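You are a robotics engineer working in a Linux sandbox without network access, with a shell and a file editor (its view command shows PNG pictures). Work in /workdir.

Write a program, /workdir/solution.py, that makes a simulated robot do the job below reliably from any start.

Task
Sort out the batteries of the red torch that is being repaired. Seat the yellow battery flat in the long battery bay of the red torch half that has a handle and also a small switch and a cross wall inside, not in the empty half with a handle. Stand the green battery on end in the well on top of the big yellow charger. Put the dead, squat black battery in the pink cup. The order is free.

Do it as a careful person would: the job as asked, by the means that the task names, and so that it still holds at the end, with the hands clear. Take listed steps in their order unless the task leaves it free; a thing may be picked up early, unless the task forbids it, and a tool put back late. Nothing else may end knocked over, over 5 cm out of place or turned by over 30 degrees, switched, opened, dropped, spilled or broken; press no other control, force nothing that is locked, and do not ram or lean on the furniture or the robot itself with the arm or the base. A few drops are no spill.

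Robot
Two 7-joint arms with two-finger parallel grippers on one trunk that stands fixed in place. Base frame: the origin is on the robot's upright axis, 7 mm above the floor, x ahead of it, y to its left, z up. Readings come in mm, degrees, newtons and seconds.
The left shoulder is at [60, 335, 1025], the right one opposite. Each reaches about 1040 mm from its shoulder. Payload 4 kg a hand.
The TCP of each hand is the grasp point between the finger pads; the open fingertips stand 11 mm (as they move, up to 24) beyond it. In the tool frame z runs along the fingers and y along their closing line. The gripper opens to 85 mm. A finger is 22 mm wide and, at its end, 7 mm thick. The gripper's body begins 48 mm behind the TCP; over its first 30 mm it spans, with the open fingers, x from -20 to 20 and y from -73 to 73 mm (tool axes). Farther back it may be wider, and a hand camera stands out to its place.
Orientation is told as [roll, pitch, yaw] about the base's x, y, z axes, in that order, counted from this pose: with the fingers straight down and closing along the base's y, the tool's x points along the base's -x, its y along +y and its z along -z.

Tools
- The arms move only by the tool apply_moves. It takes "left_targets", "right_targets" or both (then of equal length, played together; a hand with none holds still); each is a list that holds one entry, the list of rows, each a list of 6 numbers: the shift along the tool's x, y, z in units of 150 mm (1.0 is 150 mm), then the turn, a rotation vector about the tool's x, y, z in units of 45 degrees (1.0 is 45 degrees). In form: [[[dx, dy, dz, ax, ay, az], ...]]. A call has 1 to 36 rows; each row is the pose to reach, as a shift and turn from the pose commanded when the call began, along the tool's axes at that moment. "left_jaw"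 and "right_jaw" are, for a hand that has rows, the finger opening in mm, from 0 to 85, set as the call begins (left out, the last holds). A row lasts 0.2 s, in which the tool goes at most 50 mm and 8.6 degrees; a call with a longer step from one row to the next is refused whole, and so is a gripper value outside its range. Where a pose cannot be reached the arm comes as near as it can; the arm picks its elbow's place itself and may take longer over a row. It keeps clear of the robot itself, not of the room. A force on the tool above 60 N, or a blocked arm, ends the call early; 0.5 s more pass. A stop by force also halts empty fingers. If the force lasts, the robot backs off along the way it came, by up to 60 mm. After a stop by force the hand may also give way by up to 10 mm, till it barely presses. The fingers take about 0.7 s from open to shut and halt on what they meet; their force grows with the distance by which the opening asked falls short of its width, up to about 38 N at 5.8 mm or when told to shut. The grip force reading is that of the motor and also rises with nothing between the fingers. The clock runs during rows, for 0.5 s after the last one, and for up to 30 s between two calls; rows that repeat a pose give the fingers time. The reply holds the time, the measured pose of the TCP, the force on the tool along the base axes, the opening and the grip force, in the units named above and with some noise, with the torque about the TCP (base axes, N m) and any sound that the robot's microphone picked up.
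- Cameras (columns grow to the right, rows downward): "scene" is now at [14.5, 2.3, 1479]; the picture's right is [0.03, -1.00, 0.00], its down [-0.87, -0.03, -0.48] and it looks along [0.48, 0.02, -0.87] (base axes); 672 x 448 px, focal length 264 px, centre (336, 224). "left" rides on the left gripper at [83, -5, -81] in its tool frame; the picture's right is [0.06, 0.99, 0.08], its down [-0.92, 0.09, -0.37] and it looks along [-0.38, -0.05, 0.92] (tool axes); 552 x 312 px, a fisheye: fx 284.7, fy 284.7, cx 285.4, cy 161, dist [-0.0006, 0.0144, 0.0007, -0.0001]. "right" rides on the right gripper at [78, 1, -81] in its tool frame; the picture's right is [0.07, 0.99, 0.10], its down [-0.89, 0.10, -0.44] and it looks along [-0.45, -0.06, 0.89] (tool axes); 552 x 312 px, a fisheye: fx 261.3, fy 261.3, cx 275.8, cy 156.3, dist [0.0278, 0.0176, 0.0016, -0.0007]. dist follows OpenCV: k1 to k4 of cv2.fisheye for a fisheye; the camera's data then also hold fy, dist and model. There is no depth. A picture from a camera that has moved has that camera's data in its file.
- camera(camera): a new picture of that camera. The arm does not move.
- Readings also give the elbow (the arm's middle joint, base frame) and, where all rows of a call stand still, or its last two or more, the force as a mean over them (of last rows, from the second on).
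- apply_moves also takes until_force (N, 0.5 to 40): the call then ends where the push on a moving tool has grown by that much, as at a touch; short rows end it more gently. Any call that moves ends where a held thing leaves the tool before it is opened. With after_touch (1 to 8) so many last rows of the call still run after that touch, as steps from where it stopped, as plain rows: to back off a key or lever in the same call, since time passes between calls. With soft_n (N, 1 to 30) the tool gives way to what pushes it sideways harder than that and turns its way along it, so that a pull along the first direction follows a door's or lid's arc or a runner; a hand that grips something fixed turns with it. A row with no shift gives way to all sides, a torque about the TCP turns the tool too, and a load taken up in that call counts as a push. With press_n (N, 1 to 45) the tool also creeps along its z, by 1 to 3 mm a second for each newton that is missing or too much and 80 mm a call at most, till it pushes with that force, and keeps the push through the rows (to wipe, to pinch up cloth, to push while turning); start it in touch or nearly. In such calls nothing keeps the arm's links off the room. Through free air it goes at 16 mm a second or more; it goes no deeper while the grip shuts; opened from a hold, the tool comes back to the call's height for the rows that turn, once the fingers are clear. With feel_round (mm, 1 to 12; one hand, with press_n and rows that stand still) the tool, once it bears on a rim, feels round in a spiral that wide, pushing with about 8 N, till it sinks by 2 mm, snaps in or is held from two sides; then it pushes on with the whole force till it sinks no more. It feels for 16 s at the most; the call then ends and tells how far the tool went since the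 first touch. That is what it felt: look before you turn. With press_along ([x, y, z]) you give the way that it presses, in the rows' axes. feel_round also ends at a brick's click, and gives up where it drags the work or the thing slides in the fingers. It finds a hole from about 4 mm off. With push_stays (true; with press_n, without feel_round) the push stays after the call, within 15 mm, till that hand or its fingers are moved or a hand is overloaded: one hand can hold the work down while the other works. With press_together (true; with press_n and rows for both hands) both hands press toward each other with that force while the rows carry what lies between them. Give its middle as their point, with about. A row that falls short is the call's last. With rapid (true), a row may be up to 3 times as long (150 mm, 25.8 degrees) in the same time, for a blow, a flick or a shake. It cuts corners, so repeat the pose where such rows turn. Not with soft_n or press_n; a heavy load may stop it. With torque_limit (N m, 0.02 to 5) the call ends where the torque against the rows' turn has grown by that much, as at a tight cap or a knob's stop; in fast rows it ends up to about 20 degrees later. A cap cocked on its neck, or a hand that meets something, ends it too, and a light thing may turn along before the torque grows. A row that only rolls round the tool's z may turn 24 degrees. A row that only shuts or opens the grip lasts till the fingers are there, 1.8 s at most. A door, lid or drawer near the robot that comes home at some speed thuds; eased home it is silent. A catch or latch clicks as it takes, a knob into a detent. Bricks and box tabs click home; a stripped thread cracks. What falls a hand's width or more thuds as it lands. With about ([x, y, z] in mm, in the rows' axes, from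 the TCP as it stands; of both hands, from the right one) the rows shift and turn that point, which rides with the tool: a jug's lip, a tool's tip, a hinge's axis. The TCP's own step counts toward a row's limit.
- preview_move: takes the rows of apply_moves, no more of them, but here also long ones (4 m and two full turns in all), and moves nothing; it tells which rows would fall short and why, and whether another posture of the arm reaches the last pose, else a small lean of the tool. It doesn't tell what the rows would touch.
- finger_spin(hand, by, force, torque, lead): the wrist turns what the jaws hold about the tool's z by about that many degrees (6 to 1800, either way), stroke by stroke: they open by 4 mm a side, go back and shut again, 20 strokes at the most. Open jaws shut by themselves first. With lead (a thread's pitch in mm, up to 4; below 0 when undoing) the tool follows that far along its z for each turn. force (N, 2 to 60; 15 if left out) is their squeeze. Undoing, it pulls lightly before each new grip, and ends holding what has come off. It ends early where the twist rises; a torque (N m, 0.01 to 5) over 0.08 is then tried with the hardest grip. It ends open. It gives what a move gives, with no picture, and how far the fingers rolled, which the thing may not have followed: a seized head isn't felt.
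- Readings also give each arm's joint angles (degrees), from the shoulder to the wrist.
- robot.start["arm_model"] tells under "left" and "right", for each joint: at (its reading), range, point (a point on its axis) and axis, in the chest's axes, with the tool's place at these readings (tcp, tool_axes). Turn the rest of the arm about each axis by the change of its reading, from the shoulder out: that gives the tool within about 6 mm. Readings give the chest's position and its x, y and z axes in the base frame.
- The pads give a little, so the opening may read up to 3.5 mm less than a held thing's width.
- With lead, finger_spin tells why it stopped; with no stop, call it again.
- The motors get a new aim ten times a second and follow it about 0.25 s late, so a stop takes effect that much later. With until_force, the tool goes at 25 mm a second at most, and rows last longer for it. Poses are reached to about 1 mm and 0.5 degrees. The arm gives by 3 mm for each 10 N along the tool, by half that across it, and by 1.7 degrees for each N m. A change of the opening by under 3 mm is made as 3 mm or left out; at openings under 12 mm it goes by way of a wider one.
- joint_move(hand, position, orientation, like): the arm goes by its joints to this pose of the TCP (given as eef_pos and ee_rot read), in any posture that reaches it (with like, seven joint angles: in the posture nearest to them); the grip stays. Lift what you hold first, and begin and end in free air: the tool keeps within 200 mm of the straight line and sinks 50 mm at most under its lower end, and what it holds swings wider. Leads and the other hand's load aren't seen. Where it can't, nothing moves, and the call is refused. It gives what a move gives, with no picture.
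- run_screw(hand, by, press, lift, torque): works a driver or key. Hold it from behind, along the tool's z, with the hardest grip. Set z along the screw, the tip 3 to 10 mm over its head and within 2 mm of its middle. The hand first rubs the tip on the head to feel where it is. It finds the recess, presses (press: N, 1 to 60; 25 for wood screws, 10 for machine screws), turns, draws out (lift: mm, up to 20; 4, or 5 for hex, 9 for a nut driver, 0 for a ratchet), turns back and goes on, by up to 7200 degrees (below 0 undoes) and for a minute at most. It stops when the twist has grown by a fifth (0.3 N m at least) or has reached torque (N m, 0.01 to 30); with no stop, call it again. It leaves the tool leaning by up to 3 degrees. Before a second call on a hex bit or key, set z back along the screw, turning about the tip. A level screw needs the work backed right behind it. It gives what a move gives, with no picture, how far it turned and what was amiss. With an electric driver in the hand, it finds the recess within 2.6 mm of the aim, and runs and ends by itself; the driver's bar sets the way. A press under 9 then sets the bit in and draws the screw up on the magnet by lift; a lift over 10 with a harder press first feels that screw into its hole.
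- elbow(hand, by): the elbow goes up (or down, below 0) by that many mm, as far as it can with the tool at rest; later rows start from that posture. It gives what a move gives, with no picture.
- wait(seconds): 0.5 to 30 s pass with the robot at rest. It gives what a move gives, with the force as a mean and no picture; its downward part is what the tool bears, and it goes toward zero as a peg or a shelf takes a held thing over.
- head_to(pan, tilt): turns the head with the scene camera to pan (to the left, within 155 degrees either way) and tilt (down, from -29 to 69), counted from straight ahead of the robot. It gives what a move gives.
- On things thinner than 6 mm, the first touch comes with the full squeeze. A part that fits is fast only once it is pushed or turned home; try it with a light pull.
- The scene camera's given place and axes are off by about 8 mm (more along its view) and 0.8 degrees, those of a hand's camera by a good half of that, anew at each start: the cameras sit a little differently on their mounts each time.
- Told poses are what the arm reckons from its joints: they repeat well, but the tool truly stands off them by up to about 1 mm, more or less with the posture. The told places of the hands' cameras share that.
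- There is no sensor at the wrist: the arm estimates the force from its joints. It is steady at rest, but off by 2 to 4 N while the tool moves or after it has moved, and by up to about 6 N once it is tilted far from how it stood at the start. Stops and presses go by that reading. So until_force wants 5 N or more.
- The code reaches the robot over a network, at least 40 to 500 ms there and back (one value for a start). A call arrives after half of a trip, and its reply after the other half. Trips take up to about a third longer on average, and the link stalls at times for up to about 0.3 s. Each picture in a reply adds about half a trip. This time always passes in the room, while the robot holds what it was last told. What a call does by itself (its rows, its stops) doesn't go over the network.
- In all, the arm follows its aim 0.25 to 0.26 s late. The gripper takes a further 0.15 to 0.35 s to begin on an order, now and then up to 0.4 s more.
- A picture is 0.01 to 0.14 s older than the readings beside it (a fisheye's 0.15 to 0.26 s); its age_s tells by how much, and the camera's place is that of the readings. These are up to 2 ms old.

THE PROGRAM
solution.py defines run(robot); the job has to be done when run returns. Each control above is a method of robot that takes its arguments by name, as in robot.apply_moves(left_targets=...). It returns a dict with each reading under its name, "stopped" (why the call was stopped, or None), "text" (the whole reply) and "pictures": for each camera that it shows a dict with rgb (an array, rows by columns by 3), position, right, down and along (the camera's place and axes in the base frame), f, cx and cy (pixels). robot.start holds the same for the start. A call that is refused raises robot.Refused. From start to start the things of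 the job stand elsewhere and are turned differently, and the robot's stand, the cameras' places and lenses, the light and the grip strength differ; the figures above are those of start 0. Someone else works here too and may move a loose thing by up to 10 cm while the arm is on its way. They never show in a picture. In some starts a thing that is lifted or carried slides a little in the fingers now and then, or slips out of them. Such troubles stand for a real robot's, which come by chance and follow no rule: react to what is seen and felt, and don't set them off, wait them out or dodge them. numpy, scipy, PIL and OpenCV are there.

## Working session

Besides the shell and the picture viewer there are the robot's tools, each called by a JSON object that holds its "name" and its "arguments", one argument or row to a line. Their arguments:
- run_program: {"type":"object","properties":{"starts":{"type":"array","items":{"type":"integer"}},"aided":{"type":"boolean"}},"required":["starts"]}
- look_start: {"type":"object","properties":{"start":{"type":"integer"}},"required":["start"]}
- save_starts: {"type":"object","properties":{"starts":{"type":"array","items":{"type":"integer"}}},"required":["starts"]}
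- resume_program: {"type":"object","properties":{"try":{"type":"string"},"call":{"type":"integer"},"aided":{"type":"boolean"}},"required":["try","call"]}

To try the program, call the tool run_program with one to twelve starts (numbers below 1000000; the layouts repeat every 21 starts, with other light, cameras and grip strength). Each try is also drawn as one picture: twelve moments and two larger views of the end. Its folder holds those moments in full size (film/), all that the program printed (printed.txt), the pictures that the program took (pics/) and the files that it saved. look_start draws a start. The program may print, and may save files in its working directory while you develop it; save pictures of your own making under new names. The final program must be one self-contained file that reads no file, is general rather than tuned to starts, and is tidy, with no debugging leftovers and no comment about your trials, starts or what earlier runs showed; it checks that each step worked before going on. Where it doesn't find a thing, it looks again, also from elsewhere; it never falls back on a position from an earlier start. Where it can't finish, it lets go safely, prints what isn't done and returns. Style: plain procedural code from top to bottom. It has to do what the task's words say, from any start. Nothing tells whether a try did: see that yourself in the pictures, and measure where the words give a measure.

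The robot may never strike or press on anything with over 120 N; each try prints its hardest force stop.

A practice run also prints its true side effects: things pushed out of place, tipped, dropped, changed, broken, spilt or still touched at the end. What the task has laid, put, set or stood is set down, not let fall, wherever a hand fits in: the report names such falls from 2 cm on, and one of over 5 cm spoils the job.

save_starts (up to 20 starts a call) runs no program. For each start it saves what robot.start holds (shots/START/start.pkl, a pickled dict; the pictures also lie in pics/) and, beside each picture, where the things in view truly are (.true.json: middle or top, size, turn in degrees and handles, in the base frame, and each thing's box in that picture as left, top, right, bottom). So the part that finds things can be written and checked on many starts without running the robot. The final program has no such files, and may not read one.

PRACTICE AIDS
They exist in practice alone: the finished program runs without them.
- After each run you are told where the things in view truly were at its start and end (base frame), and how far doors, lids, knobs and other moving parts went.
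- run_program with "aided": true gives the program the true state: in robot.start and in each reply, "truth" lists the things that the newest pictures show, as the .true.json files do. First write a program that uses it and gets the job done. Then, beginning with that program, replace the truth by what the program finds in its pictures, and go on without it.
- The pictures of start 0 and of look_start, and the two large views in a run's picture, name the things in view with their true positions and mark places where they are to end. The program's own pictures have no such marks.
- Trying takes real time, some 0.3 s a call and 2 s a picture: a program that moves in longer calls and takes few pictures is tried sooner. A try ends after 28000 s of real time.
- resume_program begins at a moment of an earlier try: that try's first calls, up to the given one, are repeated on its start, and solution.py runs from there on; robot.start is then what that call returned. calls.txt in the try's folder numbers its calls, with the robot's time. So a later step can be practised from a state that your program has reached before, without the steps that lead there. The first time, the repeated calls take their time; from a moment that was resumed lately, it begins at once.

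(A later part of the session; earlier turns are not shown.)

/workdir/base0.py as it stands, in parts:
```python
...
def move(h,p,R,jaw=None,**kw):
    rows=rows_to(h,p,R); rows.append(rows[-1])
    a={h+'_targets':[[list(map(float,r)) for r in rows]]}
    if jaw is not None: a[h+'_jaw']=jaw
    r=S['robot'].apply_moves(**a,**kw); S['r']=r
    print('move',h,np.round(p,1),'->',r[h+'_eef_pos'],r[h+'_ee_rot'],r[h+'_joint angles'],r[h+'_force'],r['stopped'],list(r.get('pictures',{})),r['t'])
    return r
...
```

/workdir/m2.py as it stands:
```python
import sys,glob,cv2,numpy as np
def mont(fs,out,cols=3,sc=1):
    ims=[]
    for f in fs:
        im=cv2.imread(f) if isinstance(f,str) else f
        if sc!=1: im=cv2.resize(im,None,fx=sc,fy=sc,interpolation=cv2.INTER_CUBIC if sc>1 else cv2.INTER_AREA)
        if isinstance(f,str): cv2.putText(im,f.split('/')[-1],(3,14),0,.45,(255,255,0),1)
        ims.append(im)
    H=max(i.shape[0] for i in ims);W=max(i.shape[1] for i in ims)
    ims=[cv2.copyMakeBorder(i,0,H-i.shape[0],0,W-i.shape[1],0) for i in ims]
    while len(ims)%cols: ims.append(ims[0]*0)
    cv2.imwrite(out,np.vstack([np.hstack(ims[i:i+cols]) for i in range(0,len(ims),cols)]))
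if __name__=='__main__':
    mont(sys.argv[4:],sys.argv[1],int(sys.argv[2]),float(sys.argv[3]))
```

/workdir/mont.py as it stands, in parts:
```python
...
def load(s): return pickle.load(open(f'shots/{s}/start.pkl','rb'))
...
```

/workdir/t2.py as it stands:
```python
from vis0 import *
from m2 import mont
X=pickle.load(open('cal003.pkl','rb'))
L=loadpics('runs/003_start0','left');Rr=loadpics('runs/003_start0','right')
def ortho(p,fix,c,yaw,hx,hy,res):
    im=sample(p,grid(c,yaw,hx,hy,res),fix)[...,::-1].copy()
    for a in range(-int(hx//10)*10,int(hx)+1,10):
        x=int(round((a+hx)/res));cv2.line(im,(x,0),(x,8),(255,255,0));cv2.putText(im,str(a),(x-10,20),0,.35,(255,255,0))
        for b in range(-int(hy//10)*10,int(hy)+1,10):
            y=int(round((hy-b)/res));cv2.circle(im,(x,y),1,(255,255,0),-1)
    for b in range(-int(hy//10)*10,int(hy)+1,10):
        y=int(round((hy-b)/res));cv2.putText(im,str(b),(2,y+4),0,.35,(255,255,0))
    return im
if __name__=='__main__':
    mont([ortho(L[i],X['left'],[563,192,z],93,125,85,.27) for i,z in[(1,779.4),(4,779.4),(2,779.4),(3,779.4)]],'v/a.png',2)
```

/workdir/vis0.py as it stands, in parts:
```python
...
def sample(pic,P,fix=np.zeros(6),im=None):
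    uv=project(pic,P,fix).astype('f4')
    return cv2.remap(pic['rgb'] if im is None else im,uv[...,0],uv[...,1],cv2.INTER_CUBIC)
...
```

{"name": "run_program", "arguments": {
  "starts": [0,21],
  "aided": true
}}

```text
start 0: the program ran to its end; ended at 52 s after 25 calls; force stops 0; side effects: heap s cup was pushed out of place; heap s cup was dropped, not set down; picture: runs/005_start0/film.png
truly, at the start (base frame, mm): yellow battery middle [603.0, -169.0, 768.0], turned -9.0 degrees; torch battery bay top [563.0, 192.0, 758.0], turned -87.0 degrees; green battery middle [510.0, 346.0, 768.0], turned 98.0 degrees; charger well top [560.0, 652.0, 785.0], turned 67.0 degrees; tool stand middle [1182.0, 226.0, 779.0], turned -176.0 degrees; black battery middle [550.0, -230.0, 770.0], turned -98.0 degrees; heap s cup top [632.0, -421.0, 757.0], turned -99.0 degrees; motor shaft middle [620.0, -99.0, 790.0], turned to 0.0 degrees (shut 0.0, open 360.0); fan motor middle [632.0, -31.0, 804.0], turned -100.0 degrees; black wire middle [544.0, -114.0, 755.0]; motor lead middle [550.0, -35.0, 760.0]; motor cable middle [526.0, -29.0, 754.0]; motor lead middle [551.0, -47.0, 758.0]; red wire middle [554.0, -117.0, 754.0]; torch switch middle [535.0, 98.0, 769.0], slid to 0.0 (shut 0.0, open 8.0); torch case middle [586.0, 173.0, 766.0], turned -87.0 degrees
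truly, at the end (base frame, mm): yellow battery middle [603.0, -169.0, 768.0], turned -9.0 degrees; torch battery bay top [563.0, 192.0, 758.0], turned -87.0 degrees; green battery middle [510.0, 346.0, 768.0], turned 98.0 degrees; tool stand middle [1182.0, 226.0, 779.0], turned -176.0 degrees; black battery middle [557.0, -349.0, 774.0], turned -116.0 degrees; motor shaft middle [620.0, -99.0, 790.0], turned to 0.0 degrees (shut 0.0, open 360.0); fan motor middle [632.0, -31.0, 804.0], turned -100.0 degrees; black wire middle [544.0, -114.0, 755.0]; red wire middle [554.0, -117.0, 754.0]; motor lead middle [551.0, -47.0, 758.0]; motor lead middle [550.0, -35.0, 760.0]; motor cable middle [526.0, -29.0, 754.0]; charging board middle [601.0, -104.0, 756.0], turned -25.0 degrees; torn strap end middle [626.0, -214.0, 754.0], its own corners [[605.0, -222.0, 754.0], [644.0, -228.0, 754.0], [647.0, -207.0, 754.0], [608.0, -201.0, 754.0]], 100% lying open; torch switch middle [535.0, 98.0, 769.0], slid to 0.0 (shut 0.0, open 8.0); torch head middle [688.0, -201.0, 780.0], turned -90.0 degrees
truly, parts that move: motor shaft turns from 0 (shut) to 360 (open) degrees: 0 at the start, 0 to 0 on the way, 0 at the end; torch switch slides from 0 (shut) to 8 (open) mm: 0 at the start, 0 to 0 on the way, 0 at the end; charger switch slides from 0 (shut) to 12 (open) mm: -0 at the start, -0 to -0 on the way, -0 at the end; tool drawer slides from 0 (shut) to 260 (open) mm: -0 at the start, -0 to -0 on the way, -0 at the end
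8.  94.  -7.  44. -14.] F [0.9, -1.5, 2.0] w 60.4 0.0  22.4
right [ 550. -230.  799.] err [-0.5 -0.8  0.1] [ 0.3 -0.1  0. ] j [ 16.  42.   7.  95.  -7.  44. -13.] F [0.3, -0.8, 1.8] w 46.7 37.2  24.4
right [ 550. -230.  929.] err [0.2 0.4 0.2] [-0.3  0.1  0. ] j [ 17.  32.   9.  86.  -5.  63. -16.] F [0.0, -0.1, 0.3] w 46.7 37.6  26.7
right [ 632. -421.  925.] err [-0.3 -0.1 -0.3] [ 0.1 -0.1  0. ] j [-3. 42. 12. 68. -8. 71. -5.] F [-0.9, 1.0, -0.9] w 46.7 37.7  28.9
right [ 632. -421.  895.] err [ 0.6  0.  -0.6] [ 0.1  0.1 -0. ] j [-3. 44. 12. 70. -9. 67. -5.] F [-0.1, -0.2, -0.4] w 46.7 37.5  30.0
right [ 632. -421.  846.] err [-0.7  0.5 -0.3] [ 0.1  0.1 -0. ] j [-4. 47. 11. 74. -9. 60. -4.] F [-0.4, -0.5, 1.1] w 46.7 37.3  32.9
     1 {'name': 'black battery', 'centre': [631.0, -420.0, 817.0], 'yaw': -110.0, 'tilt': 0, 'foot_top_z': [800.0, 834.0]}
     1 {'name': 'heap s cup', 'top': [632.0, -421.0, 757.0], 'yaw': -99.0}
     1 {'name': 'plastic cup', 'centre': [632.0, -421.0, 798.0], 'yaw': -99.0, 'tilt': 0, 'foot_top_z': [753.0, 843.0]}
right [ 631.3 -420.5  845.7] err [0.3 0.  0.3] [0. 0. 0.] j [-4. 47. 11. 74. -9. 60. -4.] F [0.0, -0.5, 1.9] w 52.4 0.2  35.7
     2 {'name': 'black battery', 'centre': [634.0, -421.0, 774.0], 'yaw': -99.0, 'tilt': 0, 'foot_top_z': [757.0, 791.0]}
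     2 {'name': 'heap s cup', 'top': [633.0, -421.0, 757.0], 'yaw': -99.0}
     2 {'name': 'plastic cup', 'centre': [633.0, -421.0, 798.0], 'yaw': -99.0, 'tilt': 0, 'foot_top_z': [753.0, 843.0]}
right [ 632. -421.  905.] err [-0.2 -0.1 -0.8] [ 0.1  0.1 -0. ] j [-4. 43. 11. 69. -8. 68. -5.] F [0.5, -1.1, -1.2] w 52.4 0.2  38.2
right [ 562. -396.  945.] err [0.3 0.  0.4] [-0.4 -0.1 -0. ] j [-0. 32. 12. 83. -6. 66. -7.] F [-1.0, -0.8, -0.9] w 52.4 0.2  39.7
     3 {'name': 'black battery', 'centre': [565.0, -397.0, 874.0], 'yaw': -99.0, 'tilt': 0, 'foot_top_z': [856.0, 891.0]}
     3 {'name': 'heap s cup', 'top': [563.0, -397.0, 857.0], 'yaw': -99.0}
     3 {'name': 'plastic cup', 'centre': [563.0, -397.0, 898.0], 'yaw': -99.0, 'tilt': 0, 'foot_top_z': [852.0, 943.0]}
right [ 500. -100. 1050.] err [-0.1  0.9  1.3] [ 0.3 -0.1  0.1] j [ 29.  26.   3.  72.  -1.  82. -26.] F [-0.9, -0.3, 1.7] w 45.2 0.0  43.0
left [ 500.  130. 1130.] err [-1.1 -0.7 -0.3] [ 0.1  0.5 -0.3] j [-10.  30.   5. 100. -75.  96. 132.] F [-1.3, -0.7, 4.6] w 85.1 0.0  47.6
right [ 500. -100. 1050.] err [ 0.   0.5 -0.3] [-0.1 -0.2  0.1] j [ 19.  27. -15.  72.   7.  82.  57.] F [1.1, -0.5, 2.5] w 45.2 0.0  51.5

start 21: the program ran to its end; ended at 97 s after 51 calls; force stops 0; side effects: none; picture: runs/005_start21/film.png
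truly, at the start (base frame, mm): yellow battery middle [603.0, -169.0, 768.0], turned -9.0 degrees; torch battery bay top [563.0, 192.0, 758.0], turned -87.0 degrees; green battery middle [510.0, 346.0, 768.0], turned 98.0 degrees; charger well top [560.0, 652.0, 785.0], turned 67.0 degrees; tool stand middle [1182.0, 227.0, 779.0], turned -176.0 degrees; black battery middle [550.0, -230.0, 770.0], turned -98.0 degrees; heap s cup top [632.0, -421.0, 757.0], turned -99.0 degrees; motor shaft middle [620.0, -99.0, 790.0], turned to 0.0 degrees (shut 0.0, open 360.0); red wire middle [554.0, -117.0, 754.0]; torch case middle [586.0, 173.0, 766.0], turned -87.0 degrees; fan motor middle [632.0, -31.0, 804.0], turned -100.0 degrees; motor lead middle [551.0, -47.0, 758.0]; motor lead middle [550.0, -35.0, 760.0]; motor cable middle [526.0, -29.0, 754.0]; charging board middle [601.0, -104.0, 756.0], turned -25.0 degrees; mains cable middle [501.0, -247.0, 735.0]
truly, at the end (base frame, mm): yellow battery middle [603.0, -169.0, 768.0], turned -9.0 degrees; torch battery bay top [563.0, 192.0, 758.0], turned -87.0 degrees; green battery middle [510.0, 346.0, 768.0], turned 98.0 degrees; tool stand middle [1182.0, 227.0, 779.0], turned -176.0 degrees; black battery middle [631.0, -420.0, 782.0], turned 161.0 degrees; heap s cup top [632.0, -420.0, 757.0], turned -99.0 degrees; motor shaft middle [620.0, -99.0, 790.0], turned to 0.0 degrees (shut 0.0, open 360.0); fan motor middle [632.0, -31.0, 804.0], turned -100.0 degrees; black wire middle [544.0, -113.0, 755.0]; red wire middle [554.0, -117.0, 754.0]; motor lead middle [551.0, -47.0, 758.0]; motor lead middle [550.0, -35.0, 760.0]; motor cable middle [526.0, -29.0, 754.0]; charging board middle [601.0, -104.0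, 756.0], turned -25.0 degrees; torn strap end middle [626.0, -214.0, 754.0], its own corners [[605.0, -221.0, 754.0], [644.0, -228.0, 754.0], [647.0, -207.0, 754.0], [608.0, -201.0, 754.0]], 100% lying open; torch switch middle [535.0, 98.0, 769.0], slid to 0.0 (shut 0.0, open 8.0)
truly, parts that move: motor shaft turns from 0 (shut) to 360 (open) degrees: 0 at the start, 0 to 0 on the way, 0 at the end; charger switch slides from 0 (shut) to 12 (open) mm: -0 at the start, -0 to -0 on the way, -0 at the end; tool drawer slides from 0 (shut) to 260 (open) mm: -0 at the start, -0 to -0 on the way, -0 at the end; torch switch slides from 0 (shut) to 8 (open) mm: 0 at the start, 0 to 0 on the way, 0 at the end
. -12.] F [-1.0, -1.9, 0.1] w 33.9 36.1  69.8
right [ 632. -421.  805.] err [ 1.3 -0.2 19.4] [-0.  -0.3 -0.2] j [-10.  48.  -3.  74.   2.  57. -13.] F [-1.8, -0.8, -2.1] w 33.9 35.8 stopped in row 13 (right hand): the force on the tool change 73.3
     15 {'name': 'black battery', 'centre': [633.0, -421.0, 789.0], 'yaw': 160.0, 'tilt': 90, 'foot_top_z': [764.0, 814.0]}
     15 {'name': 'heap s cup', 'top': [632.0, -420.0, 757.0], 'yaw': -99.0}
     15 {'name': 'plastic cup', 'centre': [632.0, -420.0, 798.0], 'yaw': -99.0, 'tilt': 0, 'foot_top_z': [753.0, 843.0]}
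right [ 632. -421.  832.] err [-1.4 -0.2 -0.9] [-0.   0.2 -0.2] j [-10.  48.  -2.  74.   2.  58. -13.] F [-1.6, -0.9, -2.7] w 33.9 36.2  75.7
     16 {'name': 'black battery', 'centre': [630.0, -420.0, 795.0], 'yaw': 160.0, 'tilt': 90, 'foot_top_z': [770.0, 820.0]}
     16 {'name': 'heap s cup', 'top': [631.0, -420.0, 757.0], 'yaw': -99.0}
     16 {'name': 'plastic cup', 'centre': [631.0, -420.0, 798.0], 'yaw': -99.0, 'tilt': 0, 'foot_top_z': [753.0, 843.0]}
right [ 630.6 -421.2  831.1] err [ 0.1  0.  -0.1] [0.  0.1 0.5] j [-10.  48.  -3.  74.   2.  58. -12.] F [-2.5, -1.6, -1.2] w 38.4 0.0  78.6
     17 {'name': 'black battery', 'centre': [631.0, -420.0, 782.0], 'yaw': 161.0, 'tilt': 90, 'foot_top_z': [757.0, 807.0]}
     17 {'name': 'heap s cup', 'top': [632.0, -420.0, 757.0], 'yaw': -99.0}
     17 {'name': 'plastic cup', 'centre': [632.0, -420.0, 798.0], 'yaw': -99.0, 'tilt': 0, 'foot_top_z': [753.0, 843.0]}
right [ 632. -421.  905.] err [0.6 0.3 0.1] [-0.   0.2 -0.2] j [-10.  43.  -2.  68.   2.  69. -12.] F [0.5, -2.4, -1.4] w 38.4 0.0  81.9
right [ 562. -396.  945.] err [-0.5  0.   0.2] [-0.  -0.3 -0.2] j [-10.  31.  -3.  83.   2.  65. -14.] F [0.1, -2.9, 0.4] w 38.4 0.1  83.6
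     18 {'name': 'black battery', 'centre': [631.0, -420.0, 782.0], 'yaw': 161.0, 'tilt': 90, 'foot_top_z': [757.0, 807.0]}
     18 {'name': 'heap s cup', 'top': [632.0, -420.0, 757.0], 'yaw': -99.0}
     18 {'name': 'plastic cup', 'centre': [632.0, -420.0, 798.0], 'yaw': -99.0, 'tilt': 0, 'foot_top_z': [753.0, 843.0]}
right [ 500. -100. 1050.] err [-1.8 -0.5  0.1] [0.1 0.  0.1] j [ 20.  26. -12.  72.   5.  82. -32.] F [-1.2, -0.5, -0.4] w 44.5 0.1  87.3
left [ 500.  130. 1130.] err [-0.2 -0.2  0.2] [-0.1 -0.2  0.1] j [ -8.  30.   8. 100. -76.  97. 133.] F [1.2, 0.8, -5.0] w 85.1 0.0  92.0
right [ 500. -100. 1050.] err [0.  0.4 0.1] [0.  0.  0.4] j [  9.  30. -33.  71.  16.  84.  51.] F [0.0, -1.2, 0.3] w 44.5 0.0  96.3
```

```bash
cd /workdir; sed -e 's/\.0\b//g' runs/005_start21/printed.txt | cut -c1-170 | sed -n 3,24p; python3 - <<'E'
import pickle
from m2 import mont
from t2 import ortho
from vis0 import *
A=pickle.load(open('runs/005_start0/log.pkl','rb'));L=pickle.load(open('runs/005_start21/log.pkl','rb'))
g=lambda L,i:L[i][1]['pictures'][L[i][0]]['rgb'][:312,:,::-1][:,(60 if L[i][0]=='scene' else 0):][:,:552].copy()
X=pickle.load(open('cal003.pkl','rb'))
def side(i,y):
    p=A[i][1]['pictures']['left']
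    a,b=np.meshgrid(np.arange(-138,138,.5),np.arange(130,-26,-.5))
    im=sample(p,np.stack([500+a,a*0+y,1050+b],-1),X['left'])[...,::-1]
    im=(255*(im/255.)**.55).astype('u1').copy()
    for u in range(-120,130,20):
        cv2.putText(im,str(u),(2*(u+138)-8,10),0,.35,(0,255,255))
        for v in range(-20,130,20):cv2.circle(im,(2*(u+138),2*(130-v)),1,(0,255,255),-1);cv2.putText(im,str(v),(0,2*(130-v)+4),0,.35,(0,255,255))
    return im
mont([g(A,1),g(A,2),g(A,3),g(L,7),g(L,10),g(L,17),g(L,18),side(4,-85),side(5,-88)],'v/a.png',3)
E
```

```text
right [ 560.  -231.4  883.9] err [-2.   0.6 -2.2] [-0.2  0.2  0.1] j [  6.  54.  -3.  57.  -4.  94. -16.] F [-2.1, -1, 3.6] w 59.9 0.1  20.4
right [ 560.  -231.4  823.9] err [-0.1 -0.6  0.2] [-0.2  0.2  0.1] j [  6.  58.  -3.  59.  -4.  87. -15.] F [0.3, -1.3, 4.1] w 60.5 0  22.4
right [ 560.  -231.4  783.9] err [ 0.  -0.2  0.3] [-0.1 -0.3  0.1] j [  6.  61.  -3.  61.  -4.  82. -14.] F [-0.9, -0.9, 4.9] w 60.5 0.1  25.7
right [ 560.  -231.4  783.9] err [-0.3  0.7 -0.8] [ 0.2  0.1 -0.1] j [  6.  61.  -3.  61.  -4.  82. -14.] F [-0.3, -1.5, 4.3] w 46.8 36.2  28.4
     4 {'name': 'black battery', 'centre': [550, -229, 770], 'yaw': -98, 'tilt': 0, 'foot_top_z': [753, 787]}
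right [ 560.  -231.4  833.9] err [ 0.2 -0.4  0.7] [ 0.2 -0.  -0.1] j [  6.  57.  -3.  59.  -4.  88. -15.] F [-0.6, -2.2, -0.2] w 46.8 35.7  30.7
     5 {'name': 'black battery', 'centre': [550, -230, 822], 'yaw': -98, 'tilt': 0, 'foot_top_z': [804, 839]}
right [ 536.9 -216.   828.1] err [0.2 0.2 0.1] [ 0.2 -0.   0.1] j [  76.   75.   57.   90.    8.   55. -113.] F [-2.6, -1.5, -1.1] w 46.8 35.3  35.6
     6 {'name': 'black battery', 'centre': [542, -228, 818], 'yaw': -158, 'tilt': 90, 'foot_top_z': [793, 843]}
right [ 536.9 -216.   784.1] err [-0.1 -0.2  4. ] [-0.2 -0.1  0.1] j [  75.   79.   55.   88.    6.   54. -115.] F [-1.3, -1.5, 1.3] w 46.8 35.6 stopped in row 16 (right 
     7 {'name': 'black battery', 'centre': [542, -228, 778], 'yaw': -158, 'tilt': 90, 'foot_top_z': [753, 803]}
right [ 536.8 -216.2  788.1] err [0. 0. 0.] [-0.1 -0.  -0. ] j [  75.   79.   55.   88.    6.   54. -115.] F [-1.5, -1.6, 1.3] w 58.5 0.1  43.8
right [ 536.9 -216.   888.1] err [ 0.2 -0.4  0.7] [0.1 0.  0.1] j [  77.   69.   60.   91.   10.   58. -109.] F [-0.7, -2.2, -0.6] w 58.5 0.1  45.5
     9 {'name': 'black battery', 'centre': [542, -228, 778], 'yaw': -158, 'tilt': 90, 'foot_top_z': [753, 803]}
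right [ 542. -228.  933.] err [ 0.3  0.5 -0.3] [-0.2 -0.1 -0.2] j [  3.  32. -15.  86.   9.  63.   2.] F [-2.4, -2.4, -0.9] w 48.4 0  50.4
     10 {'name': 'black battery', 'centre': [542, -228, 778], 'yaw': -158, 'tilt': 90, 'foot_top_z': [753, 803]}
right [ 542. -228.  843.] err [-0.9 -0.4 -0.1] [ 0.1 -0.1  0.1] j [  3.  38. -13.  94.  11.  49.   1.] F [-1.5, -0.3, -0.9] w 48.4 0.1  52.7
right [ 542. -228.  813.] err [ 0.3  0.4 -0.4] [ 0.1 -0.1  0.1] j [  4.  41. -12.  95.  11.  45.   1.] F [-1, -1.7, 0.9] w 48.4 0.1  55.6
right [ 542. -228.  813.] err [0.1 0.1 0.4] [-0.2  0.2  0.1] j [  4.  41. -12.  94.  11.  46.   1.] F [0.1, 0, -0.2] w 33.9 36  57.7
right [ 542. -228.  943.] err [-0.2 -0.1 -0.4] [-0.2  0.1 -0.4] j [  3.  31. -14.  86.   8.  65.   3.] F [-2.2, -0.2, -3.5] w 33.9 36.6  60.2
     12 {'name': 'black battery', 'centre': [541, -228, 907], 'yaw': -158, 'tilt': 90, 'foot_top_z': [882, 932]}
right [ 632. -421.  945.] err [ 0.9 -0.6  0. ] [ 0.1 -0.4  0.2] j [-10.  41.  -2.  65.   1.  74. -11.] F [-1.7, -0.6, -0.8] w 33.9 35.6  63.3
```

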